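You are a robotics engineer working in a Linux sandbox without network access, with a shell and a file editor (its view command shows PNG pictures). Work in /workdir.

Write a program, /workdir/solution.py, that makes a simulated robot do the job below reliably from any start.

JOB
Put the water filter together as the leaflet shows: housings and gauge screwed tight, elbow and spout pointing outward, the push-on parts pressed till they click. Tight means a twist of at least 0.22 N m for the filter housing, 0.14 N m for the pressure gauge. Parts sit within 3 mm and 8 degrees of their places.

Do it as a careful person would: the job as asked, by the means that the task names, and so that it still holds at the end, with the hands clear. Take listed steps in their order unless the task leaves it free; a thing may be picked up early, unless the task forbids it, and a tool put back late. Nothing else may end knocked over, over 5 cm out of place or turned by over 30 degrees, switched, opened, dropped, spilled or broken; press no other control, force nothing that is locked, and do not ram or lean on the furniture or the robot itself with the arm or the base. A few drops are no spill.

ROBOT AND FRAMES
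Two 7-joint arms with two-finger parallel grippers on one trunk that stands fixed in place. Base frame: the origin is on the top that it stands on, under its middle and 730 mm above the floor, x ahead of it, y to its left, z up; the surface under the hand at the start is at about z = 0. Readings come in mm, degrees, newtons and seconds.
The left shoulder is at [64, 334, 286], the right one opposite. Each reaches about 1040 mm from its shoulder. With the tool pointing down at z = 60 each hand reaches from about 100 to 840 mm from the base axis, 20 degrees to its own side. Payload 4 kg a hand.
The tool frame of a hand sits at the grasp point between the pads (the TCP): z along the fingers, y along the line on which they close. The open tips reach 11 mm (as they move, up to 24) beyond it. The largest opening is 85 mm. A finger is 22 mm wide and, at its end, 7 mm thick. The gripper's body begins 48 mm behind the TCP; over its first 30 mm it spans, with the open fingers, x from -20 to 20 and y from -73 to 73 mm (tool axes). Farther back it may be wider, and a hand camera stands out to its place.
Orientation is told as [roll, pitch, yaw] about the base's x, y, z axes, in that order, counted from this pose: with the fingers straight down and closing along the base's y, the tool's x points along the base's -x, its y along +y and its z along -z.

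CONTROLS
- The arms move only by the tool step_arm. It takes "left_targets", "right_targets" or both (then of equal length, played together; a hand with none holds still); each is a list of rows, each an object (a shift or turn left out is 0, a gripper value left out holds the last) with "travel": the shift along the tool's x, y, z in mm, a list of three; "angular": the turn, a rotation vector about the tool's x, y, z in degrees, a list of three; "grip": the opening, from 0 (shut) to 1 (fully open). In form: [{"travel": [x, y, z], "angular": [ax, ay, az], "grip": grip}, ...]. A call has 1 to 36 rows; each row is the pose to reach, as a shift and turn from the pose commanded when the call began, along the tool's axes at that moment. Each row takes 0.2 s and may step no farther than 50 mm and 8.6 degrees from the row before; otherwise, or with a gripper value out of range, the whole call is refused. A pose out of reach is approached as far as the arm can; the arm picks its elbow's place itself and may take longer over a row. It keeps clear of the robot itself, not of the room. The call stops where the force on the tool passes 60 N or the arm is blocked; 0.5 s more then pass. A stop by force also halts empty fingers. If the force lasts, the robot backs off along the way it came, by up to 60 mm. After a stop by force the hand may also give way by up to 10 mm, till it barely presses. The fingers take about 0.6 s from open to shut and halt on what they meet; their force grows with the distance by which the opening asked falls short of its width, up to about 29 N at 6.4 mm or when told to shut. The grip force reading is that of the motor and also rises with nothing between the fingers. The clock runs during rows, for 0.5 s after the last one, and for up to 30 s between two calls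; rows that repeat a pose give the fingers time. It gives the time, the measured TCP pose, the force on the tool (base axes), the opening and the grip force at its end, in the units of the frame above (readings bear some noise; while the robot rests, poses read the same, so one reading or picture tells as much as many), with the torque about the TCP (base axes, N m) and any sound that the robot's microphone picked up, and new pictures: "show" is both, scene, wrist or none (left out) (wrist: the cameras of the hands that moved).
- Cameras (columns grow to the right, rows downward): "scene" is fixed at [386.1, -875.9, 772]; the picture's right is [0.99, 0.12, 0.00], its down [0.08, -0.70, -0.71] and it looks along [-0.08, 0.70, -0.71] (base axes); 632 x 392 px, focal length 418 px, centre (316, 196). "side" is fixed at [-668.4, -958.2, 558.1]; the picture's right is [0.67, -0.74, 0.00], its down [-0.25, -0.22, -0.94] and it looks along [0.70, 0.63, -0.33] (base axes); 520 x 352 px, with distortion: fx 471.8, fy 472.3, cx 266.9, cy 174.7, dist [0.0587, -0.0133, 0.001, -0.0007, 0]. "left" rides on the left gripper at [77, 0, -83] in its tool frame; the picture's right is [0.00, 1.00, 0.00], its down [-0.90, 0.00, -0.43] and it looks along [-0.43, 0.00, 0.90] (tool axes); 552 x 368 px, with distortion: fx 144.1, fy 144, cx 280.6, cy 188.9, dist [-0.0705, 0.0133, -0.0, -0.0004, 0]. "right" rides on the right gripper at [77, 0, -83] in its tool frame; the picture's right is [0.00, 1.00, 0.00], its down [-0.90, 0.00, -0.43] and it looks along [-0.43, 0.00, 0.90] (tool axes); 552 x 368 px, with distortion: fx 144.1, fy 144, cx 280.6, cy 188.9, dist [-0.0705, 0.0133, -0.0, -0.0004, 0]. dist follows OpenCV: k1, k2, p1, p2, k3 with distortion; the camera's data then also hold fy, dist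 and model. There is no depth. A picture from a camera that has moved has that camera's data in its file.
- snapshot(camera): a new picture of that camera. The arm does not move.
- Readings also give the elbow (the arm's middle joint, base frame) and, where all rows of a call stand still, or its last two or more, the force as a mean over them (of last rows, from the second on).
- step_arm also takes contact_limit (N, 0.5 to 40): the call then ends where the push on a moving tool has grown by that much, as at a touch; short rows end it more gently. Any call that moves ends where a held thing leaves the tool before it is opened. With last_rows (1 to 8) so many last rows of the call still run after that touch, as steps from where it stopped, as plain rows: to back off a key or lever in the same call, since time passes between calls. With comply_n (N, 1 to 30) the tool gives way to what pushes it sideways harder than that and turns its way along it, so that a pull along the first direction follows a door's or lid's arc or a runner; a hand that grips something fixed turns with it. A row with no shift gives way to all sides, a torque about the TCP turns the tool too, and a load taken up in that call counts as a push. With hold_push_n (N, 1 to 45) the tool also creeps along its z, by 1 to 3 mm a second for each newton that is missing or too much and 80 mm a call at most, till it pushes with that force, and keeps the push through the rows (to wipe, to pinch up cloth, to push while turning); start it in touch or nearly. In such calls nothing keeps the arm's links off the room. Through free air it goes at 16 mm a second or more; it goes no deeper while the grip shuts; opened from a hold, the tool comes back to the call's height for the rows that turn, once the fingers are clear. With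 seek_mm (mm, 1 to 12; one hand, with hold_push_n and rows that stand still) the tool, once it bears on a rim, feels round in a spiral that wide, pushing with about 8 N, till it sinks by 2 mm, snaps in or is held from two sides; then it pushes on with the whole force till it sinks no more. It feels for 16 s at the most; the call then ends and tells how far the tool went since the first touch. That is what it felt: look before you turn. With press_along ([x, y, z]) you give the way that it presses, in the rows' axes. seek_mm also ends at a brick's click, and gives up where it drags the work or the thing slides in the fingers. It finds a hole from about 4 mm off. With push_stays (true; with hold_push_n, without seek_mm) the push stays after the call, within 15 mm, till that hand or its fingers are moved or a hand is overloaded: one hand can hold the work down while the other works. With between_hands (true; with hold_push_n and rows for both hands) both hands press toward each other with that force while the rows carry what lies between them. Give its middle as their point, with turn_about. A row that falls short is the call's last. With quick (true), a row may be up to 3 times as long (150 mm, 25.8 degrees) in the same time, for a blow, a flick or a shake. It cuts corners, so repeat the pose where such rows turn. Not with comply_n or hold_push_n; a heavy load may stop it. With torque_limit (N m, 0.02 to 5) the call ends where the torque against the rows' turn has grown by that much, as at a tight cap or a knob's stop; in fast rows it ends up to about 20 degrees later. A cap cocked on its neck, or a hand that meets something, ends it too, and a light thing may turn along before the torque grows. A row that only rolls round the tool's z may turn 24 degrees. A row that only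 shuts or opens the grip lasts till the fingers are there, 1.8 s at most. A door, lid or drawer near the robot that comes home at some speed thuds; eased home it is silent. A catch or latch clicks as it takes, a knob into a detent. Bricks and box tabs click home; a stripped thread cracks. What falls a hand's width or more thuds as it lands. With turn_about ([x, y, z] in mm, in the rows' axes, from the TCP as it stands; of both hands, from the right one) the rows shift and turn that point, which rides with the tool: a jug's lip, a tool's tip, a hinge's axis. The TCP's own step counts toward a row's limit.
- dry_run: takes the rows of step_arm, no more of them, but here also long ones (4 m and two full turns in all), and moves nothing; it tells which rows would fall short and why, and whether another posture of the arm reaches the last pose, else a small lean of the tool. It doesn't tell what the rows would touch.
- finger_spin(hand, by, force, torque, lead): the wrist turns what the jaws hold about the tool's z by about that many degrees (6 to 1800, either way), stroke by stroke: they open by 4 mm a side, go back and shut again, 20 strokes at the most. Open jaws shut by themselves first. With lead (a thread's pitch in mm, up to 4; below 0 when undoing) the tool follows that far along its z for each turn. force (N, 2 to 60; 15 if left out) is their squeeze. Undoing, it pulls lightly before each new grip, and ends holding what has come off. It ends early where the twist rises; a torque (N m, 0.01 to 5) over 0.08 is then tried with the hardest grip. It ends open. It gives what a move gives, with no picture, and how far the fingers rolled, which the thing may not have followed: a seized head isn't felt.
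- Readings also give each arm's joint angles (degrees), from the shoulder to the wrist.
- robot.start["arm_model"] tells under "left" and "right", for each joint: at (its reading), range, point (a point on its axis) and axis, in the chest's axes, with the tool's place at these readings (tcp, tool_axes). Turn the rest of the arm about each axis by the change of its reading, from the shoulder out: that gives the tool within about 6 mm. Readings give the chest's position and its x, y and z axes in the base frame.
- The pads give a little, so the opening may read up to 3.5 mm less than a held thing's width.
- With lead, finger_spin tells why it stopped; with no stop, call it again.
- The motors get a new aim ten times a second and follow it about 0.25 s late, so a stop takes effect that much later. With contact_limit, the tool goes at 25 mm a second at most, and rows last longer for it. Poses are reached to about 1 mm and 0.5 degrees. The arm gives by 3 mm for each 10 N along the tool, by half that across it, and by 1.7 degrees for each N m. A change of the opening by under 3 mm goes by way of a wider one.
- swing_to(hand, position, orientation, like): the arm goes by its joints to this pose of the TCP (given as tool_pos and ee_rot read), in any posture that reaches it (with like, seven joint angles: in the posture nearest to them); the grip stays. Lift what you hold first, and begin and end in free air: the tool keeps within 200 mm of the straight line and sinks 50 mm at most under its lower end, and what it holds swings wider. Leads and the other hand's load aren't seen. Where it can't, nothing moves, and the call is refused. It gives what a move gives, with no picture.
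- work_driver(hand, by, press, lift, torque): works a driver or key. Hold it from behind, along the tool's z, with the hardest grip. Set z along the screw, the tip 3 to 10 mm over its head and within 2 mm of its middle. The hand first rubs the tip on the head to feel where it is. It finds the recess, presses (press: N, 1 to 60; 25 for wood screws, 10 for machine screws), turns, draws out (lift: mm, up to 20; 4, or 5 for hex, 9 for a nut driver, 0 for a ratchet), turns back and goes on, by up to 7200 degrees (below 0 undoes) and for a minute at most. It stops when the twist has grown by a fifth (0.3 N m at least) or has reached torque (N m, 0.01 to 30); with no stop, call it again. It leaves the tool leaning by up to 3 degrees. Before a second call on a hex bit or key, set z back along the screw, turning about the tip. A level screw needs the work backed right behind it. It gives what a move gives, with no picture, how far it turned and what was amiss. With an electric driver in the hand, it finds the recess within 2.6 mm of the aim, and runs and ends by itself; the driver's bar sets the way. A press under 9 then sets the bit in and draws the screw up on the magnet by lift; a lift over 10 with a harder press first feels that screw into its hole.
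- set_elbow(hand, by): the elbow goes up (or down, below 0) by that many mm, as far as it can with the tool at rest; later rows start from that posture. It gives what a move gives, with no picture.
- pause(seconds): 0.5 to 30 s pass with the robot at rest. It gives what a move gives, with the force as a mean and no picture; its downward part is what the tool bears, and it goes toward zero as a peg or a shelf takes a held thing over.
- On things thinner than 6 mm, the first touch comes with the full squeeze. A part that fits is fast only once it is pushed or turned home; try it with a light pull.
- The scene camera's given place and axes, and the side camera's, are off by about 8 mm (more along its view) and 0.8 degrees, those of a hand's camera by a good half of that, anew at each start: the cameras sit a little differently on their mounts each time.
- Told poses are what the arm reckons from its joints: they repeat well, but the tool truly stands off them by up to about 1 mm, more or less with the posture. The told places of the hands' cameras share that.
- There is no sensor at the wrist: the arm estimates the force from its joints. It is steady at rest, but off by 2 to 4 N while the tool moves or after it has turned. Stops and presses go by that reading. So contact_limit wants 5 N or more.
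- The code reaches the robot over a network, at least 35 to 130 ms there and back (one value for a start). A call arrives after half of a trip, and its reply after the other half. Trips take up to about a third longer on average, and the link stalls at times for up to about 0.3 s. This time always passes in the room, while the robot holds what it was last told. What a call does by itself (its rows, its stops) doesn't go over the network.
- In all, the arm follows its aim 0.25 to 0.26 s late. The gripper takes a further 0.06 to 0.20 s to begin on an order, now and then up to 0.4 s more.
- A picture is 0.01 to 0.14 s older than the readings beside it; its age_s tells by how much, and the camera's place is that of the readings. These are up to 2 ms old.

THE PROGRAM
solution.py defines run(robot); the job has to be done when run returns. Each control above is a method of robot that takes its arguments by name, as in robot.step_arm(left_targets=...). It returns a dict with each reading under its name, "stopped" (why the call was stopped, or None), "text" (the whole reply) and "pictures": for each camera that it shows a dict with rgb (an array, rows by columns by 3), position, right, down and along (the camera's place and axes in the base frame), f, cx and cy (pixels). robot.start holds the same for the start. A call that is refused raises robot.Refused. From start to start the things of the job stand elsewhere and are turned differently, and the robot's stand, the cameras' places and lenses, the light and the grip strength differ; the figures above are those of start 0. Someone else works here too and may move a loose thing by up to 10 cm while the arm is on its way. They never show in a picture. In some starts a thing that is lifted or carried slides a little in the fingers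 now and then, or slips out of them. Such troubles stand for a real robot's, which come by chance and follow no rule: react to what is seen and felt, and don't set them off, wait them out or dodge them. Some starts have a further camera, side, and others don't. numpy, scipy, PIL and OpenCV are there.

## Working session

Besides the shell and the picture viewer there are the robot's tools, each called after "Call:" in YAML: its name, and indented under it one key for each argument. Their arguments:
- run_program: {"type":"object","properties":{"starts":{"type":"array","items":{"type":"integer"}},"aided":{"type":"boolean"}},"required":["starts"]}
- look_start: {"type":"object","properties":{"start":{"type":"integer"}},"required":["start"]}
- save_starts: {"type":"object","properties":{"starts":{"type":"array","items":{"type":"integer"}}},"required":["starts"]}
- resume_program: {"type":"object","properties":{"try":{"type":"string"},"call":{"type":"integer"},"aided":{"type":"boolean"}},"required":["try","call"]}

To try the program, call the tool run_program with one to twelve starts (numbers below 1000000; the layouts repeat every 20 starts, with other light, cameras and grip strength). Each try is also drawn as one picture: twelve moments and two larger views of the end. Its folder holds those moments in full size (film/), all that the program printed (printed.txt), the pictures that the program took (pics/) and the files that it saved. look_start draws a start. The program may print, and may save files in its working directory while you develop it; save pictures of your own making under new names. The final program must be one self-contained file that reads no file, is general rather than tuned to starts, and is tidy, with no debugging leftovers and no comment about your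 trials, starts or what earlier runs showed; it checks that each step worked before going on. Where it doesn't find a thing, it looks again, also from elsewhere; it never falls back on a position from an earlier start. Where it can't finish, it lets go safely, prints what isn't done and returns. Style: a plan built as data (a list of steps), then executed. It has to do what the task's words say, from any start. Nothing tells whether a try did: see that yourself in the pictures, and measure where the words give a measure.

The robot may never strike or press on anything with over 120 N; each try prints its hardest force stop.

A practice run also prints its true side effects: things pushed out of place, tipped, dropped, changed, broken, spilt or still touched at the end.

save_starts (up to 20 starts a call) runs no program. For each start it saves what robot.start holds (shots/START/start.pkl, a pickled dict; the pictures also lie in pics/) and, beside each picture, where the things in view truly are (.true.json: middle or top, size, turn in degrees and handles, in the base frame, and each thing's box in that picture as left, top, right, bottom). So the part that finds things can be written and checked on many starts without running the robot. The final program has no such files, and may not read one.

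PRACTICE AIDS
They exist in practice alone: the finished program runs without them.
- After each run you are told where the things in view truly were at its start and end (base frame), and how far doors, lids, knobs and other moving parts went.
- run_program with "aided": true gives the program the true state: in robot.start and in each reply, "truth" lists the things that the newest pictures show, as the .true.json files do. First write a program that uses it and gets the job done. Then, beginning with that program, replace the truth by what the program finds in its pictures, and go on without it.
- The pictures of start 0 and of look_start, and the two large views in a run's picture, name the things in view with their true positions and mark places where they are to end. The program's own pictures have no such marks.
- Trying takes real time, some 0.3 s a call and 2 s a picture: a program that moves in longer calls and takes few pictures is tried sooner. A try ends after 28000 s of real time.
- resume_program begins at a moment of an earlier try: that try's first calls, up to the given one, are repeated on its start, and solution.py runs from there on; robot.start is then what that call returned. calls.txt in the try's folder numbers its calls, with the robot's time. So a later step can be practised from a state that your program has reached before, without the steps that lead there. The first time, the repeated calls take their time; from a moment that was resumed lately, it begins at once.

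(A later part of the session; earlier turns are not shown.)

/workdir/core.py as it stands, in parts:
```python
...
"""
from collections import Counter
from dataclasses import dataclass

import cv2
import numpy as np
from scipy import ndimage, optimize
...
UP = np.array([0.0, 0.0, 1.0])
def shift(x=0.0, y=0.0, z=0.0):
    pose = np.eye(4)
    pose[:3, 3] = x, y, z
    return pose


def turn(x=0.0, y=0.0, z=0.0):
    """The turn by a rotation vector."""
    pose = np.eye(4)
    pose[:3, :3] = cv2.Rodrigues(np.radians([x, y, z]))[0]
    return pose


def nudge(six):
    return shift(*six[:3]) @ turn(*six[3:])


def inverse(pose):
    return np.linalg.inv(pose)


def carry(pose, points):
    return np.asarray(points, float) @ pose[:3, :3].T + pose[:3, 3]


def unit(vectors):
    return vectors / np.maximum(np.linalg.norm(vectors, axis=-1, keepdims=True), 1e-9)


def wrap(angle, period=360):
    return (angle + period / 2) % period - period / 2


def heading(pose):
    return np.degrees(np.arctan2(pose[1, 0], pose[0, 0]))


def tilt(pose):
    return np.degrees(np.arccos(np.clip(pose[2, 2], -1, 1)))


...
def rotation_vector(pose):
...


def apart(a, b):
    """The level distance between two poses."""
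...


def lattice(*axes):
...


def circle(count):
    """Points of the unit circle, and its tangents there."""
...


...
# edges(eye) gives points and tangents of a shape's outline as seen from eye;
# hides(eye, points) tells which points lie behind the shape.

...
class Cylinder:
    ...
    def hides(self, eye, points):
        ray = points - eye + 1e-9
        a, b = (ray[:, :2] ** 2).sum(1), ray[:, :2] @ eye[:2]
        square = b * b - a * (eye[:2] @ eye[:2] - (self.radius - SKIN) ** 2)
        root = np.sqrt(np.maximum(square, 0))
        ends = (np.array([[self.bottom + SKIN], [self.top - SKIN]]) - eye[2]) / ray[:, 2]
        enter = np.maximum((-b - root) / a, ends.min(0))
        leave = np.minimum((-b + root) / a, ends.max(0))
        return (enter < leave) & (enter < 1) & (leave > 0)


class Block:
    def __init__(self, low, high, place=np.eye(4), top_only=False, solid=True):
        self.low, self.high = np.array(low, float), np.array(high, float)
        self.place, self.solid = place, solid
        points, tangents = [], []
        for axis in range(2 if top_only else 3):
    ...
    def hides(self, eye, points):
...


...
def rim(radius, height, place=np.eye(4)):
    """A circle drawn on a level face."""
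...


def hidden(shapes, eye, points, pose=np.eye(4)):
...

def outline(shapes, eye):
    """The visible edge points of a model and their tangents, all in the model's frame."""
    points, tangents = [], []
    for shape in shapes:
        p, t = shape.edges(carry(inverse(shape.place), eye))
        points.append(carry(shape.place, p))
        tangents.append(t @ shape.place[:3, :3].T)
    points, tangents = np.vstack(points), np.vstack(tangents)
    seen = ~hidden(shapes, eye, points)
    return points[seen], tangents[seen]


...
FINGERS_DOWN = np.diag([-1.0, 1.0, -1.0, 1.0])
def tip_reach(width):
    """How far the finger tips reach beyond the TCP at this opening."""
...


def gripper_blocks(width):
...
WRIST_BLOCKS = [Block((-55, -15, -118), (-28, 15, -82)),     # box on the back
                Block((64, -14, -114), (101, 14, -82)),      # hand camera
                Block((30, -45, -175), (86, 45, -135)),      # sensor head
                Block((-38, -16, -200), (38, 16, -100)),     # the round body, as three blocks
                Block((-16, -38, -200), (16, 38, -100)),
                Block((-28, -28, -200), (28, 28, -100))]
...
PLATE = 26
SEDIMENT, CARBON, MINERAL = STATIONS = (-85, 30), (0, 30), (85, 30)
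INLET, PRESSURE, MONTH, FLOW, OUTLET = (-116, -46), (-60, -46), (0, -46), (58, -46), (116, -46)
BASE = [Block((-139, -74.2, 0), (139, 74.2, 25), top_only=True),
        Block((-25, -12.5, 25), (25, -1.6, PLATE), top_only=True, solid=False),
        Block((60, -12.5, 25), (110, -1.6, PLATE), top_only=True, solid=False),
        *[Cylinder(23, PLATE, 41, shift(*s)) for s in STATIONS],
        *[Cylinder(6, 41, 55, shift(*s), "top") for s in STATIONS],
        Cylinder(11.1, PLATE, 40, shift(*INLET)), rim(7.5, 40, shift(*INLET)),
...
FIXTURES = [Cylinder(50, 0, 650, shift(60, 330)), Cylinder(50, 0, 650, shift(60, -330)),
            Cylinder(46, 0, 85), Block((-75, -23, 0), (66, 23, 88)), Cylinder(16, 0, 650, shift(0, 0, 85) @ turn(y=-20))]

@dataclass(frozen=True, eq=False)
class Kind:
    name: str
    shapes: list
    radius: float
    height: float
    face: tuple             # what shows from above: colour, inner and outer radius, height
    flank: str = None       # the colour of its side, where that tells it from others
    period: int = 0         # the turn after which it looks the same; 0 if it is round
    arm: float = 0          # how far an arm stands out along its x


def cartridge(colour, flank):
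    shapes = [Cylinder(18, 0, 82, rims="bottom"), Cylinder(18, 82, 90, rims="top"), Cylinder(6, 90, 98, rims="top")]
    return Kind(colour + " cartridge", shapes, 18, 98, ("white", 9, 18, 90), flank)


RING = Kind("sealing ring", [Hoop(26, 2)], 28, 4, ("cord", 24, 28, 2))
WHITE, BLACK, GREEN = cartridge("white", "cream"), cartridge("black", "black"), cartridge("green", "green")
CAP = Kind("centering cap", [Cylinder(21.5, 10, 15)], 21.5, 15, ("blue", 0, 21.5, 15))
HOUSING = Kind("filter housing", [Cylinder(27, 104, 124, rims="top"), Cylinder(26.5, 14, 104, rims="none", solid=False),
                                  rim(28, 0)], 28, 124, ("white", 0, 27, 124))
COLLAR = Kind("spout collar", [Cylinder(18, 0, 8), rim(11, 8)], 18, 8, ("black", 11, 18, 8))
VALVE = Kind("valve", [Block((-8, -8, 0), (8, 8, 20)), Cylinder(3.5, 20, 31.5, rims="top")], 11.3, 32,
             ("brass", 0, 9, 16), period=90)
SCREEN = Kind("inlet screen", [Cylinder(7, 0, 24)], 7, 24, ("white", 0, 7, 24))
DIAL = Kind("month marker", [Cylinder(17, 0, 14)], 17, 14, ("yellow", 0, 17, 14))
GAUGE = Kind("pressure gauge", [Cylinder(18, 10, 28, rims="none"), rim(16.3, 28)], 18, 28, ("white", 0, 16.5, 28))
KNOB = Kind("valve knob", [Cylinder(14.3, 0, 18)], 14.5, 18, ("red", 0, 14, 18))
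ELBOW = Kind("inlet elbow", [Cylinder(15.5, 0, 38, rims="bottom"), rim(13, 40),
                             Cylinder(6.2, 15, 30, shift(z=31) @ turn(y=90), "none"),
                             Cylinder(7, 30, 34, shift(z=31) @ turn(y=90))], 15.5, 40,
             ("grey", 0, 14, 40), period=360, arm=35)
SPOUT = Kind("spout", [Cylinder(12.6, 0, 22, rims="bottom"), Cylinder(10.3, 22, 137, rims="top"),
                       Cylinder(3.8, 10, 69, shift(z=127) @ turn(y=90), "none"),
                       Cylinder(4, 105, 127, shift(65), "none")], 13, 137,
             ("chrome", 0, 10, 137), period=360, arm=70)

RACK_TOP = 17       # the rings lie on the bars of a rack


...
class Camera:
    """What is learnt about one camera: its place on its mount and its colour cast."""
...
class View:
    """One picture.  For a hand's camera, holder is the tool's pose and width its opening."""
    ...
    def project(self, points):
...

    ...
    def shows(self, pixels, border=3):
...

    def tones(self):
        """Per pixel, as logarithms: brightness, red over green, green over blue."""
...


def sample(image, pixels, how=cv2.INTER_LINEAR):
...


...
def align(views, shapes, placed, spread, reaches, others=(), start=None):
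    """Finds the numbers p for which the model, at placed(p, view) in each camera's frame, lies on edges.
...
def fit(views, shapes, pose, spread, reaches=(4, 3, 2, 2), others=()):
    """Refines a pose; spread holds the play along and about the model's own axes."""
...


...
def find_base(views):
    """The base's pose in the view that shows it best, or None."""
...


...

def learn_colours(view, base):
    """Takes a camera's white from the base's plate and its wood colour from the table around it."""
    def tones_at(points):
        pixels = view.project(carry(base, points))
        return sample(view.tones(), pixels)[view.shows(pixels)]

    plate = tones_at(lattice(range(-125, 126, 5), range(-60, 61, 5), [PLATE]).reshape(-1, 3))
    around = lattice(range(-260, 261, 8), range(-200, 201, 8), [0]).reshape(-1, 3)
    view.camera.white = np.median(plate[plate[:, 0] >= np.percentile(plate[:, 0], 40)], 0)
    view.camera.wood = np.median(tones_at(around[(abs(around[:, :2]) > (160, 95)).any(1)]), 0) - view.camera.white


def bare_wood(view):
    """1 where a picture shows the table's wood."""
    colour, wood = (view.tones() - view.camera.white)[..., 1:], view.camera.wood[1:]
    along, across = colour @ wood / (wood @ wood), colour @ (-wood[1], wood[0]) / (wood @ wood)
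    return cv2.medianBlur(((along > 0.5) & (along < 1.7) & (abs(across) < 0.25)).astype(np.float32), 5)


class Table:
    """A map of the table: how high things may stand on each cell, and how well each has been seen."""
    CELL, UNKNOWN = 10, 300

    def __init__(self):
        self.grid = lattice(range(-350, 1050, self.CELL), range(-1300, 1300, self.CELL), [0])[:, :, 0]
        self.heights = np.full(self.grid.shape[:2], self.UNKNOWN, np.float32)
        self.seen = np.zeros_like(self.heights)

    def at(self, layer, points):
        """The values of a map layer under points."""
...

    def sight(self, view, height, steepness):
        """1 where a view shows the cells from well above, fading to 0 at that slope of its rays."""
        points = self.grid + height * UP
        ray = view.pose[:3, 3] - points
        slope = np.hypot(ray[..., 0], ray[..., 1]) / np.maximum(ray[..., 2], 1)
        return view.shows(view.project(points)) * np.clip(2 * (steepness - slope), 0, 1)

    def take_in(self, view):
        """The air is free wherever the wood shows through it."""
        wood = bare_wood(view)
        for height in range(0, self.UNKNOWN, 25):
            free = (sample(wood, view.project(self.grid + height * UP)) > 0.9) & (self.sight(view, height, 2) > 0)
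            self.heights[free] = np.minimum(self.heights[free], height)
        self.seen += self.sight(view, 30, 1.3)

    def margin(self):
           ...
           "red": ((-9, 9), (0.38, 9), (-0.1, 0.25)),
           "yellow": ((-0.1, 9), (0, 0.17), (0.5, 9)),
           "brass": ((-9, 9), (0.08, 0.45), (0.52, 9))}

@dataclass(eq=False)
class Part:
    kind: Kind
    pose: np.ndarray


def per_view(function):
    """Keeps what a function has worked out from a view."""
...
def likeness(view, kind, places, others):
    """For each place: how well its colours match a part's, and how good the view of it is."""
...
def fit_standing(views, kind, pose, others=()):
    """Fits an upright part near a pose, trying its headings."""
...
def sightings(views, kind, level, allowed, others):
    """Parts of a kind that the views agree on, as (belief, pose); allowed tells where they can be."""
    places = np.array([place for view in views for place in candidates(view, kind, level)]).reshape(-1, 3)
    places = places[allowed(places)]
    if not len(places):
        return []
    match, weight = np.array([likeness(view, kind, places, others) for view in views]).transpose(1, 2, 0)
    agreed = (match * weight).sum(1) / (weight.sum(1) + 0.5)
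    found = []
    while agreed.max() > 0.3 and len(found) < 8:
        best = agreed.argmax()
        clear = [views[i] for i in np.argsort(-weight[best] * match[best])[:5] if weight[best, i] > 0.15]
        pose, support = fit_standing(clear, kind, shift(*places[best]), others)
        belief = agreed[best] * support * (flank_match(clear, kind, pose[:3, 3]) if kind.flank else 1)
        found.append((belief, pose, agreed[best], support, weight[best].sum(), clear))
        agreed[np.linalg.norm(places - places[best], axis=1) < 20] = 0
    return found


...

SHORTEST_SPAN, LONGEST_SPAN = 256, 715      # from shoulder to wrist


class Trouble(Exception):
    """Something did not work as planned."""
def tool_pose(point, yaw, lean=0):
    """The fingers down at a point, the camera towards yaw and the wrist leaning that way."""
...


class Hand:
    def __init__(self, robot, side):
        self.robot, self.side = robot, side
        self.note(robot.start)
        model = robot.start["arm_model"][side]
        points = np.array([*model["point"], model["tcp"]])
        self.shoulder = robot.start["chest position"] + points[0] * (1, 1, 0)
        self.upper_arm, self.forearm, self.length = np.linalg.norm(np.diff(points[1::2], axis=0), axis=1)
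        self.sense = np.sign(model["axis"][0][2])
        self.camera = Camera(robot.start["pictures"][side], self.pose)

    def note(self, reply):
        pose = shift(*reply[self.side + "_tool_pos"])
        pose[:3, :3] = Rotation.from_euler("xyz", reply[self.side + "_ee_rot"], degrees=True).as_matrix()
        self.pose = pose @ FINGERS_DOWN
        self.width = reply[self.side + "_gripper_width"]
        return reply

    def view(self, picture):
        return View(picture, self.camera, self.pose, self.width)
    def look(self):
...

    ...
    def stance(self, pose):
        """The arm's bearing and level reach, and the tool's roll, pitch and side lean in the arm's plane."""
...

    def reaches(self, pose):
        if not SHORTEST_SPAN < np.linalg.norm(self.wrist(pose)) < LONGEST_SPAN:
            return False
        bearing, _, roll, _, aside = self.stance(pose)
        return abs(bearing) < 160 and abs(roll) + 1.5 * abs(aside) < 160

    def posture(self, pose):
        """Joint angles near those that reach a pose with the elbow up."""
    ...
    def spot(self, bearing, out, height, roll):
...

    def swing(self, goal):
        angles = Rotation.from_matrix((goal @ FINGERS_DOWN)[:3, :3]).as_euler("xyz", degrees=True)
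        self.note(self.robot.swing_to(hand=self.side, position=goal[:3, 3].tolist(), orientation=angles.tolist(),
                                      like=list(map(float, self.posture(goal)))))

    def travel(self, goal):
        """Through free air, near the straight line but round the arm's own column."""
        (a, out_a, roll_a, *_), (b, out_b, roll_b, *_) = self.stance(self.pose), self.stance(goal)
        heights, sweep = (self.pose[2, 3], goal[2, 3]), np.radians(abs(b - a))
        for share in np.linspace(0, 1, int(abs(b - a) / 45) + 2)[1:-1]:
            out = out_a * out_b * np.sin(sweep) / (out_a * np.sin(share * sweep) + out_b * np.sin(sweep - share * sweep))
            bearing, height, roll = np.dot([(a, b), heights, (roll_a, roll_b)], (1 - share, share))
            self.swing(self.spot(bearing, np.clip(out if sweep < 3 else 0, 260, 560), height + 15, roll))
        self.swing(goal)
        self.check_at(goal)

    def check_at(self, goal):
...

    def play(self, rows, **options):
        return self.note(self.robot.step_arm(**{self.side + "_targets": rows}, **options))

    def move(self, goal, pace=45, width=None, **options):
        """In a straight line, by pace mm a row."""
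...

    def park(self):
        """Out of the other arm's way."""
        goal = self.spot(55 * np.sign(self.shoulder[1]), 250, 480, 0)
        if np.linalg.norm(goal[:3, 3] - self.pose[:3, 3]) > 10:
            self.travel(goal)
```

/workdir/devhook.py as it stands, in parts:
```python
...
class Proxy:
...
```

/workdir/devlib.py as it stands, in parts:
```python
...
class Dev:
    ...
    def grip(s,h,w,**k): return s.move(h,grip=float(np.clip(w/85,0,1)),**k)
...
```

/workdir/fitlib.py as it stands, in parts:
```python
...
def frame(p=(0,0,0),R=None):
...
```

```bash
cd /workdir && python3 - <<'E'
def sub(f,a,b):
    s=open(f).read();assert a in s,(f,a);open(f,'w').write(s.replace(a,b,1))
g='src/10_geometry.py'
sub(g,"# hides(eye, points) tells which points lie behind the shape.","# hides(eye, points) tells which points lie behind the shape;\n# gaps(points) tells how far points are beside it and above it.")
sub(g,'''(leave > 0)


class Block:''','''(leave > 0)

    def gaps(self, points):
        return np.hypot(points[:, 0], points[:, 1]) - self.radius, points[:, 2] - self.top


class Block:''')
sub(g,'''(leave > 0)


class Hoop:''','''(leave > 0)

    def gaps(self, points):
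        beyond = np.maximum(np.maximum(self.low - points, points - self.high), 0)
        return np.hypot(beyond[:, 0], beyond[:, 1]), points[:, 2] - self.high[2]


class Hoop:''')
sub(g,'''def outline(shapes''','''def clearance(shapes, points):
    """How far each point is from the nearest of some standing shapes."""
    nearest = np.full(len(points), 999.0)
    for shape in shapes:
        gaps = shape.gaps(carry(inverse(shape.place), points))
        nearest = np.minimum(nearest, np.hypot(*np.maximum(gaps, 0)))
    return nearest


def outline(shapes''')
sub(g,"from dataclasses import dataclass\n","from dataclasses import dataclass\nfrom functools import lru_cache\nfrom itertools import product\n")
open(g,'a').write('''@lru_cache
def hand_points(width):
    """Points on the edges and undersides of the hand, in the tool's frame."""
    points = []
    for block in gripper_blocks(width) + WRIST_BLOCKS:
        spans = [np.linspace(a, b, int((b - a) / 8) + 2) for a, b in zip(block.low[:2], block.high[:2])]
        points.append(carry(block.place, np.vstack([block.lines[0], lattice(*spans, block.high[2:]).reshape(-1, 3)])))
    return np.vstack(points)


''')
s=open('src/20_parts.py').read();a=s.index('@dataclass')
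open('src/20_parts.py','w').write(s[:a]+'''@dataclass(frozen=True, eq=False)
class Kind:
    name: str
    radius: float
    height: float
    width: float            # between the fingers
    grip: float             # the height of the finger tips above its underside
    face: tuple             # what shows from above: colour, inner and outer radius, height
    shapes: list
    flank: str = None       # the colour of its side, where that tells it from others
    period: int = 0         # the turn after which it looks the same; 0 if it is round
    arm: float = 0          # how far an arm stands out along its x


def cartridge(colour, flank):
    shapes = [Cylinder(18, 0, 82, rims="bottom"), Cylinder(18, 82, 90, rims="top"), Cylinder(6, 90, 98, rims="top")]
    return Kind(colour + " cartridge", 18, 98, 36, 70, ("white", 9, 18, 90), shapes, flank)


RING = Kind("sealing ring", 28, 4, 56, -2, ("cord", 24, 28, 2), [Hoop(26, 2)])
WHITE, BLACK, GREEN = cartridge("white", "cream"), cartridge("black", "black"), cartridge("green", "green")
CAP = Kind("centering cap", 21.5, 15, 43, 5, ("blue", 0, 21.5, 15), [Cylinder(21.5, 10, 15)])
HOUSING = Kind("filter housing", 28, 124, 56, 104, ("white", 0, 27, 124),
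               [Cylinder(27, 104, 124, rims="top"), Cylinder(26.5, 14, 104, rims="none", solid=False), rim(28, 0)])
COLLAR = Kind("spout collar", 18, 8, 36, 1.5, ("black", 11, 18, 8), [Cylinder(18, 0, 8), rim(11, 8)])
VALVE = Kind("valve", 11.3, 32, 16, 13, ("brass", 0, 9, 16),
             [Block((-8, -8, 0), (8, 8, 20)), Cylinder(3.5, 20, 31.5, rims="top")], period=90)
SCREEN = Kind("inlet screen", 7, 24, 14, 17, ("white", 0, 7, 24), [Cylinder(7, 0, 24)])
MARKER = Kind("month marker", 17, 14, 34, 4, ("yellow", 0, 17, 14), [Cylinder(17, 0, 14)])
GAUGE = Kind("pressure gauge", 18, 28, 36, 15, ("white", 0, 16.5, 28),
             [Cylinder(18, 10, 28, rims="none"), rim(16.3, 28)])
KNOB = Kind("valve knob", 14.5, 18, 29, 5, ("red", 0, 14, 18), [Cylinder(14.3, 0, 18)])
ELBOW = Kind("inlet elbow", 15.5, 40, 31, 16, ("grey", 0, 14, 40),
             [Cylinder(15.5, 0, 38, rims="bottom"), rim(13, 40), Cylinder(7, 30, 34, shift(z=31) @ turn(y=90)),
              Cylinder(6.2, 15, 30, shift(z=31) @ turn(y=90), "none")], period=360, arm=35)
SPOUT = Kind("spout", 13, 137, 21, 113, ("chrome", 0, 10, 137),
             [Cylinder(12.6, 0, 22, rims="bottom"), Cylinder(10.3, 22, 137, rims="top"),
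              Cylinder(3.8, 10, 69, shift(z=127) @ turn(y=90), "none"), Cylinder(4, 105, 127, shift(65), "none")],
             period=360, arm=70)

# In the order in which they are looked for: those that are hard to mistake come first.
KINDS = HOUSING, CAP, GREEN, BLACK, WHITE, RING, MARKER, KNOB, GAUGE, ELBOW, COLLAR, SPOUT, SCREEN, VALVE
RACK_TOP = 17       # the rings come on the bars of a rack


@dataclass(eq=False)
class Part:
    kind: Kind
    pose: np.ndarray

    def bulk(self):
        """Standing shapes that enclose it."""
        kind = self.kind
        shapes = [Cylinder(kind.radius, 0, kind.height, self.pose)]
        if kind.arm:
            shapes.append(Block((0, -7, kind.height - 20), (kind.arm, 7, kind.height - 2), self.pose))
        return shapes


@dataclass(frozen=True, eq=False)
class Step:
    """One part goes on.  Heights are those of its underside."""
    kind: Kind
    port: tuple
    mouth: float            # where it first meets what it goes on
    seat: float             # where it is home
    clicks: bool = False
    yaw: float = 0          # on the base, for a part that is not round
    thread: tuple = None    # pitch, turns, and the twist in N m at which to stop

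    def pose(self, base, height=None):
        return base @ shift(*self.port, self.seat if height is None else height) @ turn(z=self.yaw)


PLAN = [*[Step(RING, station, 41, PLATE) for station in STATIONS],
        Step(WHITE, SEDIMENT, 55, 41),
        Step(BLACK, CARBON, 55, 41),
        Step(GREEN, MINERAL, 55, 41),
        *[Step(CAP, station, 139, 131) for station in STATIONS],
        *[Step(HOUSING, station, 146, 30, thread=(3, 3, 0.45)) for station in STATIONS],
        Step(COLLAR, OUTLET, 34, PLATE),
        Step(VALVE, FLOW, 35, PLATE, clicks=True),
        Step(SCREEN, INLET, 40, PLATE),
        Step(GAUGE, PRESSURE, 40, 29, thread=(1.5, 4, 0.3)),
        Step(MARKER, MONTH, 34, PLATE, clicks=True),
        Step(KNOB, FLOW, 57, 46, clicks=True),
        Step(ELBOW, INLET, 50, PLATE, clicks=True, yaw=180),
        Step(SPOUT, OUTLET, 54, 34, clicks=True)]


''')
f='src/45_finding.py'
sub(f,'''@dataclass(eq=False)
class Part:
    kind: Kind
    pose: np.ndarray


''','')
sub(f,'(0, 0.17), (0.5, 9))','(0, 0.28), (0.48, 9))')
sub(f,'found.append((belief, pose, agreed[best], support, weight[best].sum(), clear))','found.append((belief, pose))')
sub(f,'if weight[best, i] > 0.15]','if weight[best, i] > 0]')
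f='src/40_table.py'
sub(f,'"""A map of the table: how high things may stand on each cell, and how well each has been seen."""\n    CELL, UNKNOWN = 10, 300','"""A map of the table that tells for each cell how high a thing on it may be."""\n    CELL, UNKNOWN = 10, 200')
sub(f,'        self.seen = np.zeros_like(self.heights)\n','')
sub(f,'        self.seen += self.sight(view, 30, 1.3)\n','')
sub(f,'''    def sight(''','''    def distance(self, point):
        return np.linalg.norm(self.grid[..., :2] - point[:2], axis=2)

    def clearance(self, shapes):
        return clearance(shapes, self.grid.reshape(-1, 3)).reshape(self.heights.shape)

    def sight(''')
f='src/50_arms.py'
sub(f,'# from shoulder to wrist\n','# from shoulder to wrist\nCLEAR_HEIGHT = 178                          # above all the parts\n')
sub(f,'''        self.note(robot.start)
''','''        self.sounds = Counter()
        self.held = None    # a Part, with its pose in the tool's frame
        self.note(robot.start)
''')
sub(f,'''        return reply

    def view''','''        self.sounds.update(re.findall("snap|pop|crack", str(reply.get("heard"))))
        return reply

    def view''')
sub(g,'from collections','import re\nfrom collections')
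sub(f,'''    def reaches(self, pose):
        if not SHORTEST_SPAN < np.linalg.norm(self.wrist(pose)) < LONGEST_SPAN:
            return False
''','''    def passes(self, wrists):
        """How near the arm comes to the other arm's column with its wrist at these offsets from the shoulder."""
        way, column = wrists[..., :2], np.array([0, -2 * self.shoulder[1]])
        along = np.clip(way @ column / ((way ** 2).sum(-1) + 1), 0, 1)
        return np.linalg.norm(way * along[..., None] - column, axis=-1)

    def reaches(self, pose):
        wrist = self.wrist(pose)
        if not SHORTEST_SPAN < np.linalg.norm(wrist) < LONGEST_SPAN or self.passes(wrist) < 140:
            return False
''')
sub(f,'''    def park(self):''','''    def grip(self, width):
        self.play([{"grip": min(width / 85, 1)}])

    def press(self, force, **options):
        """Straight down."""
        return self.play([{"travel": [0, 0, 0]}] * 6, hold_push_n=force, press_along=(-self.pose[2, :3]).tolist(),
                         **options)

    def load(self):
        """The pose of the held part in the room."""
        return self.pose @ self.held.pose

    def check_load(self):
        if self.held and abs(self.width - self.held.kind.width) > 4.5:
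            kind, self.held = self.held.kind, None
            raise Trouble(f"the {kind.name} is not in the fingers")

    def rise(self):
        """Straight up, till the fingers and their load are above all the parts."""
        lowest = self.load()[2, 3] if self.held else self.pose[2, 3] - 20
        if lowest < CLEAR_HEIGHT - 5:
            self.move(shift(z=CLEAR_HEIGHT - lowest) @ self.pose)

    def park(self):''')
sub(f,'''        return self.note(self.robot.step_arm(**{self.side + "_targets": rows}, **options))''','''        reply = self.note(self.robot.step_arm(**{self.side + "_targets": rows}, **options))
        self.check_load()
        return reply''')
sub(f,'''self.posture(goal)))))
''','''self.posture(goal)))))
        self.check_load()
''')
sub(f,'''        (a, out_a, roll_a''','''        self.rise()
        (a, out_a, roll_a''')
E
cat > src/60_grasps.py <<'E'
# ---------------------------------------------------------------- choosing grasps

LEANS = 0, 8, -8, 15, -15, 22, -22, 30, -30
YAW_STEP = 10


@dataclass(frozen=True)
class Grasp:
    """How a part sits in a hand; twist is the camera's bearing from the part's arm, if it has one."""
    hand: Hand
    lean: float
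    twist: float

    def tool(self, kind, place, yaw):
        """The tool's pose on a part that stands at a place.  A leaning pad takes it nearer its low corner."""
        aside = 0.16 * self.lean
        tips = max(kind.grip, 0.4 - place[2]) + (11 - abs(aside)) * abs(np.sin(np.radians(self.lean))) * (kind.grip > 0)
        return tool_pose(place + tips * UP, yaw, self.lean) @ shift(-aside, 0, -tip_reach(kind.width))


@dataclass
class Approach:
    """The best way to bring a grasp to a place; from that yaw the hand can turn clockwise by sweep."""
    cost: float
    yaw: float
    sweep: float = 0


def approaches(part, grasps, obstacles, unknown, play, turning=False):
    """The approach of each grasp that can reach a part, with the fingers open by play beyond it.

    unknown(points) tells which points lie in space that has not been seen to be free.
    """
    kind, place = part.kind, part.pose[:3, 3]
    near = [shape for shape in obstacles if clearance([shape], place[None])[0] < 220]
    top = place + circle(8)[0] * kind.radius + kind.height * UP

    def cost(grasp, yaw):
        hand, tool = grasp.hand, grasp.tool(kind, place, yaw)
        if not (hand.reaches(tool) and hand.reaches(shift(z=CLEAR_HEIGHT - place[2]) @ tool)):
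            return np.inf
        points = carry(tool, hand_points(kind.width + play))
        room = clearance(near, points).min()
        if room < (4 if turning else 2):
            return np.inf
        blind = hidden(near, (tool @ hand.camera.mount)[:3, 3] + 30 * UP, top).mean()
        _, _, roll, _, aside = hand.stance(tool)
        return (20 / min(room, 20) + 3 * blind + min(40 * unknown(points).mean(), 5)
                + (grasp.lean / 18) ** 2 + (aside / 20) ** 2 + (roll / 200) ** 2)

    found = {}
    for grasp in grasps:
        yaws = heading(part.pose) + grasp.twist - np.arange(0, 360, kind.period or YAW_STEP)
        costs = np.array([cost(grasp, yaw) for yaw in yaws])
        ways = [Approach(c, yaw) for c, yaw in zip(costs, yaws)]
        if turning:
            ways = [Approach(np.roll(costs, -i)[:n + 1].max() + 25 / n, yaws[i], n * YAW_STEP)
                    for i, n in product(range(len(yaws)), range(3, 25))]
        best = min(ways, key=lambda way: way.cost)
        if np.isfinite(best.cost):
            found[grasp] = best
    return found


def best_grasp(source, target):
    """The cheapest grasp that both sets of approaches have, with its cost."""
    shared = [(source[grasp].cost + target[grasp].cost, grasp) for grasp in source if grasp in target]
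    return min(shared, key=lambda found: found[0], default=(np.inf, None))


E
cat > src/70_bench.py <<'E'
# ---------------------------------------------------------------- what is on the table

class Bench:
    """Keeps track of the base and the parts."""

    def __init__(self, robot):
        self.robot = robot
        self.hands = [Hand(robot, "left"), Hand(robot, "right")]
        self.sighted = []       # the hands whose cameras are calibrated
        self.table = Table()
        self.base = None
        self.loose, self.rack, self.done = [], [], []

    def parts(self):
        return self.loose + [Part(step.kind, step.pose(self.base)) for step in self.done]

    def missing(self):
        known = self.parts() + [hand.held for hand in self.hands if hand.held]
        return Counter(step.kind for step in PLAN) - Counter(part.kind for part in known)

    def plate(self):
        return Block((-140, -75, 0), (140, 75, PLATE), self.base)

    def obstacles(self, part):
        """What stands around a part, leaving out what it goes on."""
        shapes = [shape for other in self.parts() if other is not part for shape in other.bulk()]
        shapes += [Cylinder(23, 0, 55, self.base @ shift(*station)) for station in STATIONS]
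        shapes += [Cylinder(14, 0, 54, self.base @ shift(*port)) for port in (INLET, PRESSURE, MONTH, FLOW, OUTLET)]
        shapes = [shape for shape in shapes if apart(shape.place, part.pose) > 5]
        return shapes + FIXTURES + self.rack + [self.plate()] * int(part.pose[2, 3] < PLATE - 3)

    def screens(self, part=None):
        """What may stand in the way of a view of a part, or of the base."""
        tall = [other for other in self.parts() if other is not part and other.kind.height > 10]
        return [(FIXTURES + [shape for other in tall for shape in other.bulk()], np.eye(4))]

    def approaches(self, part, play, turning=False, grasps=None):
        if grasps is None:
            twists = (-20, 0, 20, 160, 180, 200) if part.kind.arm else (0,)
            grasps = [Grasp(*choice) for choice in product(self.sighted, LEANS, twists)]
        obstacles = self.obstacles(part)
        heights = self.table.heights * (self.table.clearance(obstacles + part.bulk() + [self.plate()]) > 20)
        heights = ndimage.grey_dilation(ndimage.grey_opening(heights, 2), 3)
        return approaches(part, grasps, obstacles, lambda points: points[:, 2] < self.table.at(heights, points),
                          play, turning)

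    def send(self, hand, goal):
        for other in self.hands:
            if other is not hand:
                other.park()
        hand.travel(goal)

    def lookouts(self, hand):
        """The cells above which a hand can hover with any roll."""
        out = self.table.distance(hand.shoulder)
        return ((out > 230) & (out < 650) & (hand.passes(self.table.grid - hand.shoulder) > 190)
                & (self.table.distance((-40, 0)) > 180) & (self.table.grid[..., 0] > 0))

    def set_up(self):
        """Finds the base, calibrates the hands' cameras on it, and then finds the parts."""
        pictures = self.robot.start["pictures"]
        views = [hand.view(pictures[hand.side]) for hand in self.hands]
        for attempt in self.base_views(views):
            self.base = find_base(attempt)
            if self.base is not None:
                break
        else:
            raise Trouble("the filter base was not found")
        for hand in sorted(self.hands, key=lambda hand: -apart(shift(*hand.shoulder), self.base)):
            views += self.calibrate(hand)
        if not self.sighted:
            raise Trouble("the hands' cameras could not be calibrated")
        self.search([view for view in views if view.camera.white is not None], self.base, 600)

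    def base_views(self, first):
        """Views in which to look for the base, from further places as they are asked for."""
        yield first
        fixed = [picture for name, picture in self.robot.start["pictures"].items() if name in ("scene", "side")]
        yield [View(picture, Camera(picture)) for picture in fixed]
        for bearing, hand in product((-35, 10, 55), self.hands):
            self.send(hand, hand.spot(bearing * np.sign(hand.shoulder[1]), 320, 340, 0))
            yield [hand.look()]

    def calibrate(self, hand):
        views = []
        aside = np.cross(UP, unit(self.base[:3, 3] - hand.shoulder * (1, 1, 0)))
        sense = np.copysign(1, hand.stance(hand.pose)[2])
        for roll, offset in ((110, 60), (0, -100), (-110, 60)):
            away = np.where(self.lookouts(hand), self.table.distance(self.base[:3, 3] + offset * aside), np.inf)
            bearing, out, *_ = hand.stance(tool_pose(self.table.grid.reshape(-1, 3)[away.argmin()], 0))
            self.send(hand, hand.spot(bearing, out, CLEAR_HEIGHT + 17, sense * roll))
            views.append(hand.look())
        base, support = calibrate(hand.camera, views, self.base)
        if support > 0.45:
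            self.base = base
            self.sighted.append(hand)
            learn_colours(views, base)
        return views

    def recognise(self, views, sure):
        """Adds the missing parts of which the views are that sure."""
        def allowed(places):
            return (self.table.at(margin, places) > 0) & (clearance(taken, places * (1, 1, 0)) > kind.radius - 4)

        margin = self.table.margin()
        for kind in KINDS:
            taken = FIXTURES + [self.plate()] + [part.bulk()[0] for part in self.loose]
            levels = (RACK_TOP, 0) if kind is RING else (0,)
            found = [sighting for level in levels if self.missing()[kind]
                     for sighting in sightings(views, kind, level, allowed, self.screens())]
            for belief, pose in sorted(found, key=lambda sighting: -sighting[0]):
                if belief > sure and self.missing()[kind] and all(apart(pose, part.pose) > 20 for part in self.loose):
                    self.loose.append(Part(kind, pose))
        rings = [part.pose for part in self.loose if part.kind is RING and part.pose[2, 3] > RACK_TOP / 2]
        if len(rings) > 1:
            along = np.degrees(np.arctan2(*(rings[1] - rings[0])[1::-1, 3]))
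            self.rack = [Block((-10, -32, -RACK_TOP), (10, 32, 0), shift(*ring[:3, 3]) @ turn(z=along))
                         for ring in rings]

    def search(self, views, centre, radius):
        """Looks around a pose from ever new places till no part is missing."""
        table, known = self.table, list(self.loose)
        for view in views:
            table.take_in(view)
        for sure in np.linspace(0.33, 0.2, 12):
            self.loose = list(known)
            self.recognise(views, sure)
            if not self.missing():
                return
            margin, away = table.margin(), table.distance(centre[:3, 3])
            seen = sum(table.sight(view, 30, 1.3) for view in views)
            wanted = (margin > 0) * np.clip((radius + 100 - away) / 250, 0, 1) * np.exp(-seen)
            gain = cv2.GaussianBlur(wanted, (0, 0), 13) * (margin > 140) * (table.distance(self.base[:3, 3]) < 430)
            for view in views:
                gain *= np.clip(table.distance(view.holder[:3, 3]) / 120, 0.1, 1)
            gains = {hand: gain * self.lookouts(hand) * (0.6 if hand.parked() else 1) for hand in self.sighted}
            hand = max(gains, key=lambda hand: gains[hand].max())
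            if not gains[hand].any():
                return
            point = table.grid.reshape(-1, 3)[gains[hand].argmax()]
            bearing, out, *_ = hand.stance(tool_pose(point, 0))
            across = np.degrees(np.arctan2(*(point - centre[:3, 3])[1::-1])) + 90
            self.send(hand, hand.spot(bearing, out, 240, wrap(across - bearing, 180)))
            views.append(hand.look())
            table.take_in(views[-1])

    def unchanged(self, view, around):
        """Whether the parts near a pose still stand where they stood; those that don't are found again."""
        gone = []
        for part in self.loose:
            match, weight = likeness(view, part.kind, part.pose[None, :3, 3], self.screens(part))
            if apart(part.pose, around) < 200 and weight > 0.6 and match < 0.15:
                gone.append(part)
        if gone:
            self.find_again(gone, view)
        return not gone

    def find_again(self, parts, view):
        self.loose = [part for part in self.loose if part not in parts]
        self.search([view], parts[0].pose, 150)

    def follow(self, part, view):
        """Measures a part anew; tells whether it is still about where it was."""
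        pose, support = fit_standing([view], part.kind, part.pose, self.screens(part))
        match, _ = likeness(view, part.kind, pose[None, :3, 3], self.screens(part))
        if support < 0.3 or match < 0.15:
            self.find_again([part], view)
            return False
        turned = wrap(heading(pose) - heading(part.pose), part.kind.period or 360)
        before, part.pose = part.pose, shift(*pose[:3, 3]) @ turn(z=heading(part.pose) + turned)
        return apart(before, pose) < 6 and abs(turned) < 12

    def follow_base(self, view, hand):
        """Measures the base anew; tells whether it is still about where it was."""
        others = self.screens() + ([(Part(hand.held.kind, hand.load()).bulk(), np.eye(4))] if hand.held else [])
        before = self.base
        pose, support = fit([view], BASE, before, (3, 3, 0, 0, 0, 1), others=others)
        if support < 0.35:
            raise Trouble("the filter base is not where it was")
        self.base = pose
        return apart(before, pose) < 6 and abs(wrap(heading(pose) - heading(before))) < 3


E
cat > src/80_work.py <<'E'
# ---------------------------------------------------------------- handling the parts

OPEN_TO_TAKE, OPEN_TO_LEAVE = 16, 8     # how much wider than a part the fingers open


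def stopover(bench, kind, source, target=None):
    """A free spot on which to stand a part, from which it can be taken on to the target: (cost, grasp, pose)."""
    table = bench.table
    shapes = FIXTURES + bench.rack + [bench.plate()] + [shape for part in bench.loose for shape in part.bulk()]
    room = np.minimum(table.clearance(shapes), table.margin() - 20)
    merit = np.minimum(room, 110) - 0.05 * table.distance(bench.base[:3, 3])
    for ways in filter(None, (source, target)):
        hand = min(ways, key=lambda grasp: ways[grasp].cost).hand
        merit -= 0.5 * np.maximum(abs(table.distance(hand.shoulder) - 450) - 130, 0)
    merit[room < kind.radius + 25] = -np.inf
    found = [(np.inf, None, None)]
    while len(found) < 9 and np.isfinite(merit.max()):
        point = table.grid.reshape(-1, 3)[merit.argmax()]
        merit[table.distance(point) < 70] = -np.inf
        for yaw in range(0, 360, 90) if kind.arm else (0,):
            pose = shift(*point) @ turn(z=yaw)
            ways = bench.approaches(Part(kind, pose), OPEN_TO_TAKE)
            cost, grasp = best_grasp(source, ways)
            found.append((cost + (best_grasp(ways, target)[0] if target else 0), grasp, pose))
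    return min(found, key=lambda way: way[0])


def choose(bench, step):
    """The part to take for a step, the grasp and its yaw, and where to stand it first if it needs a new grip."""
    if not any(part.kind is step.kind for part in bench.loose):
        bench.search([], bench.base, 650)
    sources = {part: bench.approaches(part, OPEN_TO_TAKE) for part in bench.loose if part.kind is step.kind}
    if not sources:
        raise Trouble(f"no {step.kind.name} was found")
    target = bench.approaches(Part(step.kind, step.pose(bench.base)), OPEN_TO_LEAVE, bool(step.thread))
    if not target:
        raise Trouble(f"the place of the {step.kind.name} is out of reach")
    routes = [(*best_grasp(source, target), None, part) for part, source in sources.items()]
    if min(route[0] for route in routes) > min(way.cost for way in target.values()) + 10:
        routes += [(*stopover(bench, step.kind, source, target), part) for part, source in sources.items()]
    cost, grasp, stand, part = min(routes, key=lambda route: route[0])
    if not np.isfinite(cost):
        raise Trouble(f"the {step.kind.name} is out of reach")
    return part, grasp, sources[part][grasp].yaw, stand


def take(bench, part, grasp, yaw):
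    """Picks a part up.  It is looked at all the way down; if it has moved, this gives up and returns False."""
    hand, kind = grasp.hand, part.kind
    twist = yaw - heading(part.pose)
    just_above = kind.height - kind.grip + 15

    def tool(above=0):
        return shift(z=above) @ grasp.tool(kind, part.pose[:3, 3], heading(part.pose) + twist)

    bench.send(hand, tool(CLEAR_HEIGHT - part.pose[2, 3]))
    view = hand.look()
    bench.table.take_in(view)
    if not (bench.unchanged(view, part.pose) and bench.follow(part, view)):
        return False
    hand.move(tool(just_above), width=kind.width + OPEN_TO_TAKE)
    hand.check_at(tool(just_above))
    if not bench.follow(part, hand.look()):
        return False
    hand.move(tool(just_above - 10))
    hand.move(tool(), pace=5, contact_limit=10)
    if not bench.follow(part, hand.look()):
        return False
    hand.check_at(tool())
    hand.grip(0)
    hand.held = Part(kind, inverse(hand.pose) @ part.pose @ turn(z=twist - grasp.twist))
    hand.held.pose[1, 3] = 0
    hand.check_load()
    bench.loose.remove(part)
    hand.rise()
    return True


def measure_load(hand, view):
    """Measures how the held part sits in the fingers; it may have slid or swung between the pads."""
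    kind, pose = hand.held.kind, hand.held.pose
    level = tool_pose(carry(hand.pose, (0, 0, tip_reach(kind.width) - 8)), heading(hand.pose))
    pivot = inverse(hand.pose) @ level

    def moved(p):
        return pivot @ nudge(p) @ inverse(pivot) @ pose

    def placed(p, view):
        return inverse(view.camera.mount) @ moved(p)

    spin = 3 * bool(kind.arm)
    firm, firm_support = align([view], kind.shapes, placed, (1, 0.5, 0.1, 0, 0.1, spin), (3, 2, 2))
    slid, slid_support = align([view], kind.shapes, placed, (4, 0.5, 4, 0, 4, spin), (9, 7, 5, 4, 3, 2, 2))
    hand.held.pose = moved(slid if slid_support > firm_support + 0.12 else firm)


def bring(bench, hand, grasp, pose, turning=False):
    """Carries the held part high above a pose; returns its approach, with the yaw as the part's on that pose."""
    way = bench.approaches(Part(hand.held.kind, pose), OPEN_TO_LEAVE, turning, [grasp]).get(grasp)
    if not way:
        raise Trouble(f"there is no room to put the {hand.held.kind.name} down")
    way.yaw -= heading(pose) + grasp.twist
    bench.send(hand, shift(z=CLEAR_HEIGHT - pose[2, 3]) @ pose @ turn(z=way.yaw) @ inverse(hand.held.pose))
    return way


def let_go(hand):
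    kind, hand.held = hand.held.kind, None
    hand.grip(kind.width + OPEN_TO_LEAVE)
    hand.move(shift(z=kind.height - kind.grip + 25) @ hand.pose, pace=15)


def stand_down(bench, hand, grasp, pose):
    """Stands the held part on the table."""
    kind = hand.held.kind
    pose = pose @ turn(z=bring(bench, hand, grasp, pose).yaw)
    measure_load(hand, hand.look())
    hand.move(shift(z=12) @ pose @ inverse(hand.held.pose))
    hand.move(shift(z=-18) @ hand.pose, pace=2, contact_limit=6)
    let_go(hand)
    bench.loose.append(Part(kind, pose))


def line_up(bench, hand, grasp, step):
    """Brings the held part just above its place on the base, by sight; returns the approach."""
    def tool(height):
        return step.pose(bench.base, height) @ turn(z=way.yaw) @ inverse(hand.held.pose)

    for _ in range(3):
        way = bring(bench, hand, grasp, step.pose(bench.base), bool(step.thread))
        for above in (12, 4, 4, 4):
            view = hand.look()
            measure_load(hand, view)
            if not bench.follow_base(view, hand):
                break
            close = above < 12 and apart(hand.load(), step.pose(bench.base)) < 2.5
            hand.move(tool(step.mouth + above))
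            hand.check_at(tool(step.mouth + above))
            if close:
                return way
    raise Trouble(f"the {step.kind.name} could not be lined up")


def put_on(hand, step):
    """Lowers the held part to its seat, or to the start of its thread, feeling for the way in where it catches."""
    rest = step.seat + (step.thread[0] * step.thread[1] if step.thread else 0)

    def gap():
        return hand.load()[2, 3] - rest

    slack = 7 if step.kind is RING else 3.5    # the finger tips reach below a ring
    for _ in range(3):
        hand.move(shift(z=-gap() - 2) @ hand.pose, pace=3, contact_limit=6)
        hand.press(7)
        if gap() > slack or step.thread:
            hand.press(8, seek_mm=5)
        if gap() < slack:
            return
    raise Trouble(f"the {step.kind.name} does not go on")


def click_home(hand, step):
    for force in (12, 20):
        hand.press(force)
        if hand.sounds["snap"] > hand.sounds["pop"]:
            return
    print("NO CLICK", step.kind.name, hand.sounds)


def stroke(hand, axis, angle, sink, **options):
    """Turns the hand clockwise about an upright axis while it sinks; returns how far it turned, and if it was stopped."""
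    start = hand.pose
    down, about = -start[2, :3], carry(inverse(start), axis)
    pace = 8
    if tilt(start @ FINGERS_DOWN) < 2:
        down, about, pace = UP, np.zeros(3), 16 if angle > 0 else 24
    rows = [{"travel": (k * sink * down).tolist(), "angular": (k * angle * down).tolist()}
            for k in np.linspace(0, 1, int(abs(angle) / pace) + 2)[1:]]
    stopped = hand.play(rows, turn_about=about.tolist(), **options)["stopped"]
    return angle / 2 + wrap(heading(start) - heading(hand.pose) - angle / 2), bool(stopped)


def screw_tight(hand, step, sweep):
    """Turns the held part down its thread, stroke by stroke, till the twist stops the hand twice running."""
    pitch, turns, torque = step.thread
    held, first, axis = hand.held, hand.pose, hand.load()[:3, 3]
    total, stops = 0, 0
    while total < 360 * turns + 540:
        turned, stopped = stroke(hand, axis, sweep, pitch * sweep / 360, torque_limit=torque)
        total += turned
        stops = stops * (turned < 30) + 1 if stopped else 0
        if stops == 2:
            if total < 360 * (turns - 1.5) or hand.sounds["crack"]:
                break
            return
        hand.held = None
        hand.grip(step.kind.width + OPEN_TO_LEAVE)
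        if stopped and turned < sweep - 35:
            turned = 0
        stroke(hand, axis, -turned, 0)
        hand.move(shift(z=-pitch * min(total / 360, turns)) @ first)
        hand.held = held
        hand.grip(0)
    raise Trouble(f"the {step.kind.name} does not screw tight")


def check_seated(bench, hand, step):
    view = hand.look()
    pose, support = fit([view], step.kind.shapes, step.pose(bench.base), (2, 2, 0, 0, 0, 4 * bool(step.kind.arm)),
                        (3, 2, 2), bench.screens() + [(BASE, bench.base)])
    if support < 0.3 or apart(pose, step.pose(bench.base)) > 3:
        print("NOT SEATED", step.kind.name)


def carry_out(bench, step):
    """Takes a part, with a new grip on the way if need be, and fits it."""
    for _ in range(8):
        part, grasp, yaw, stand = choose(bench, step)
        if take(bench, part, grasp, yaw):
            if stand is None:
                break
            stand_down(bench, grasp.hand, grasp, stand)
    else:
        raise Trouble(f"the {step.kind.name} could not be picked up")
    hand = grasp.hand
    way = line_up(bench, hand, grasp, step)
    hand.sounds.clear()
    put_on(hand, step)
    if step.thread:
        screw_tight(hand, step, way.sweep)
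    else:
        if step.clicks:
            click_home(hand, step)
        hand.press(3)
    let_go(hand)
    check_seated(bench, hand, step)


def run(robot):
    bench = Bench(robot)
    try:
        bench.set_up()
        for step in PLAN:
            carry_out(bench, step)
            bench.done.append(step)
    except (Trouble, robot.Refused) as trouble:
        print("Stopped:", trouble)
    for hand in bench.hands:
        hand.park()
E
python3 - <<'E'
def sub(f,a,b):
    s=open(f).read();assert a in s,(f,a);open(f,'w').write(s.replace(a,b,1))
f='/workdir/src/50_arms.py'
s=open(f).read();a=s.index('    def park(')
open(f,'w').write(s[:a]+'''    def perch(self):
        """A pose out of the other arm's way."""
        return self.spot(55 * np.sign(self.shoulder[1]), 250, 480, 0)

    def parked(self):
        return np.linalg.norm((self.perch() - self.pose)[:3, 3]) < 10

    def park(self):
        if not self.parked():
            self.travel(self.perch())


''')
f='/workdir/src/40_table.py'
s=open(f).read();a=s.index('def learn_colours');b=s.index('def bare_wood')
open(f,'w').write(s[:a]+'''def learn_colours(views, base):
    """Takes a camera's white from the base's plate and its wood colour from the table around it."""
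    def tones_at(points):
        seen = [(view, view.project(carry(base, points))) for view in views]
        return np.vstack([sample(view.tones(), pixels)[view.shows(pixels)] for view, pixels in seen])

    camera = views[0].camera
    plate = tones_at(lattice(range(-125, 126, 5), range(-60, 61, 5), [PLATE]).reshape(-1, 3))
    around = lattice(range(-260, 261, 8), range(-200, 201, 8), [0]).reshape(-1, 3)
    camera.white = np.median(plate[plate[:, 0] >= np.percentile(plate[:, 0], 40)], 0)
    camera.wood = np.median(tones_at(around[(abs(around[:, :2]) > (160, 95)).any(1)]), 0) - camera.white


'''+s[b:])
E
cat > b_full.py <<'E'
import copy as _cp, os as _os, traceback as _tb
np.set_printoptions(suppress=True,precision=1,linewidth=200)
_T=open('trace.txt','w');_R=[None];_N=[0]
def _say(*a): print(f'[{_R[0].n}|{_R[0].last["clock"]:.0f}]',*a,file=_T,flush=True)
def _six(M): return np.r_[M[:3,3],rotation_vector(M)]
def _p(M): return np.r_[M[:3,3],heading(M)]
def _wrap(owner,name,after=None,before=None):
    f=getattr(owner,name) if owner else globals()[name]
    def g(*a,**k):
        b=before(*a,**k) if before else None
        r=f(*a,**k)
        if after: after(r,b,*a,**k)
        return r
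    if owner: setattr(owner,name,g)
    else: globals()[name]=g
_A=[];_Lk=[]
_wrap(None,'align',lambda r,b,*a,**k:_A.append(r))
_wrap(None,'likeness',lambda r,b,*a,**k:_Lk.append(r[0][0]))
_wrap(None,'choose',lambda r,b,bench,step:_say('CHOOSE',PLAN.index(step),step.kind.name,_p(r[0].pose),r[1].hand.side,'lean',r[1].lean,'tw',r[1].twist,'yaw',round(r[2]),'via',None if r[3] is None else _p(r[3])))
_wrap(Bench,'follow',lambda r,b,s,part,view:_say(' follow',r,_p(part.pose)-b,'sup %.2f like %.2f'%(_A[-1][1],_Lk[-1])),lambda s,part,view:_p(part.pose))
_wrap(Bench,'follow_base',lambda r,b,s,*a:_say(' base',r,_p(s.base)-b,'sup %.2f'%_A[-1][1]),lambda s,*a:_p(s.base))
_wrap(Bench,'find_again',None,lambda s,parts,*a:_say(' LOST',[(p.kind.name,_p(p.pose)) for p in parts],'sup %.2f like %.2f'%(_A[-1][1],_Lk[-1])))
_wrap(Bench,'search',lambda r,b,s,views,*a:_say('SEARCH',len(views),'missing',[k.name for k in s.missing()],[(p.kind.name,_p(p.pose).round().astype(int).tolist()) for p in s.loose if p not in b]),lambda s,*a:list(s.loose))
_wrap(None,'measure_load',lambda r,b,hand,*a:_say(' load',_six(inverse(b)@hand.held.pose),'sup %.2f %.2f'%(_A[-2][1],_A[-1][1]),_A[-1][0]),lambda hand,*a:hand.held.pose)
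_wrap(Hand,'press',lambda r,b,s,f,**k:_say(' press',f,'seek' if k else '',b,'->',s.load()[:3,3] if s.held else s.pose[:3,3],r.get('heard') or '',(r['stopped'] or '')[30:70]),lambda s,*a,**k:s.load()[:3,3] if s.held else s.pose[:3,3])
_wrap(None,'stroke',lambda r,b,hand,axis,angle,*a,**k:k and _say(' stroke',angle,round(r[0]),r[1],'F',_R[0].last[hand.side+'_force'],'T',_R[0].last[hand.side+'_ft_torque'][2],_R[0].last.get('heard') or ''))
_wrap(None,'check_seated',lambda r,b,*a:_say(' seated',_A[-1][0],'sup %.2f'%_A[-1][1]))
_wrap(Trouble,'__init__',None,lambda s,*a:_say('TROUBLE',*a))
class _Pk(_pk.Pickler):
    def persistent_id(s,o):
        if isinstance(o,Proxy): return ('robot',)
        if isinstance(o,Kind) and o in KINDS: return ('kind',KINDS.index(o))
        if isinstance(o,Step): return ('step',PLAN.index(o))
        if isinstance(o,type) and globals().get(o.__name__) is o and o.__name__!='Counter': return ('cls',o.__name__)
class _Up(_pk.Unpickler):
    def persistent_load(s,p): return _R[0] if p[0]=='robot' else KINDS[p[1]] if p[0]=='kind' else PLAN[p[1]] if p[0]=='step' else globals()[p[1]]
def _save(bench,step):
    _say('STEP',PLAN.index(step),step.kind.name,'real',round(_tm.time()-_R[0]._t))
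    with open(f'state_{_R[0].n}.pkl','wb') as f: _Pk(f,2).dump(bench.__dict__)
_wrap(None,'carry_out',None,_save)
_run=run
def run(robot):
    global PLAN
    _R[0]=robot=Proxy(robot)
    if RESUME:
        def set_up(s):
            s.__dict__.update(_Up(open(RESUME,'rb')).load())
            for h in s.hands: h.note(robot.start)
        Bench.set_up=set_up
    try: _run(robot)
    except Exception: print(_tb.format_exc()[-900:])
    print('real',round(_tm.time()-robot._t))
E
cat > build.sh <<'E'
#!/bin/bash
# ./build.sh final | ./build.sh [state.pkl] [extra.py]
cd /workdir; cat src/*.py > core.py
if [ "$1" = final ]; then cp core.py solution.py; else (cat core.py devhook.py; echo "RESUME='${1:+/workdir/$1}'"; cat b_full.py $2) > solution.py; fi
python3 -m py_compile solution.py; python3 -m pyflakes core.py 2>/dev/null
E
sed -i 's/        for step in PLAN:\n            carry_out/XX/; s/^        for step in PLAN:$/        for step in PLAN[len(bench.done):]:/' src/80_work.py; ./build.sh
```

```text
(no output)
```

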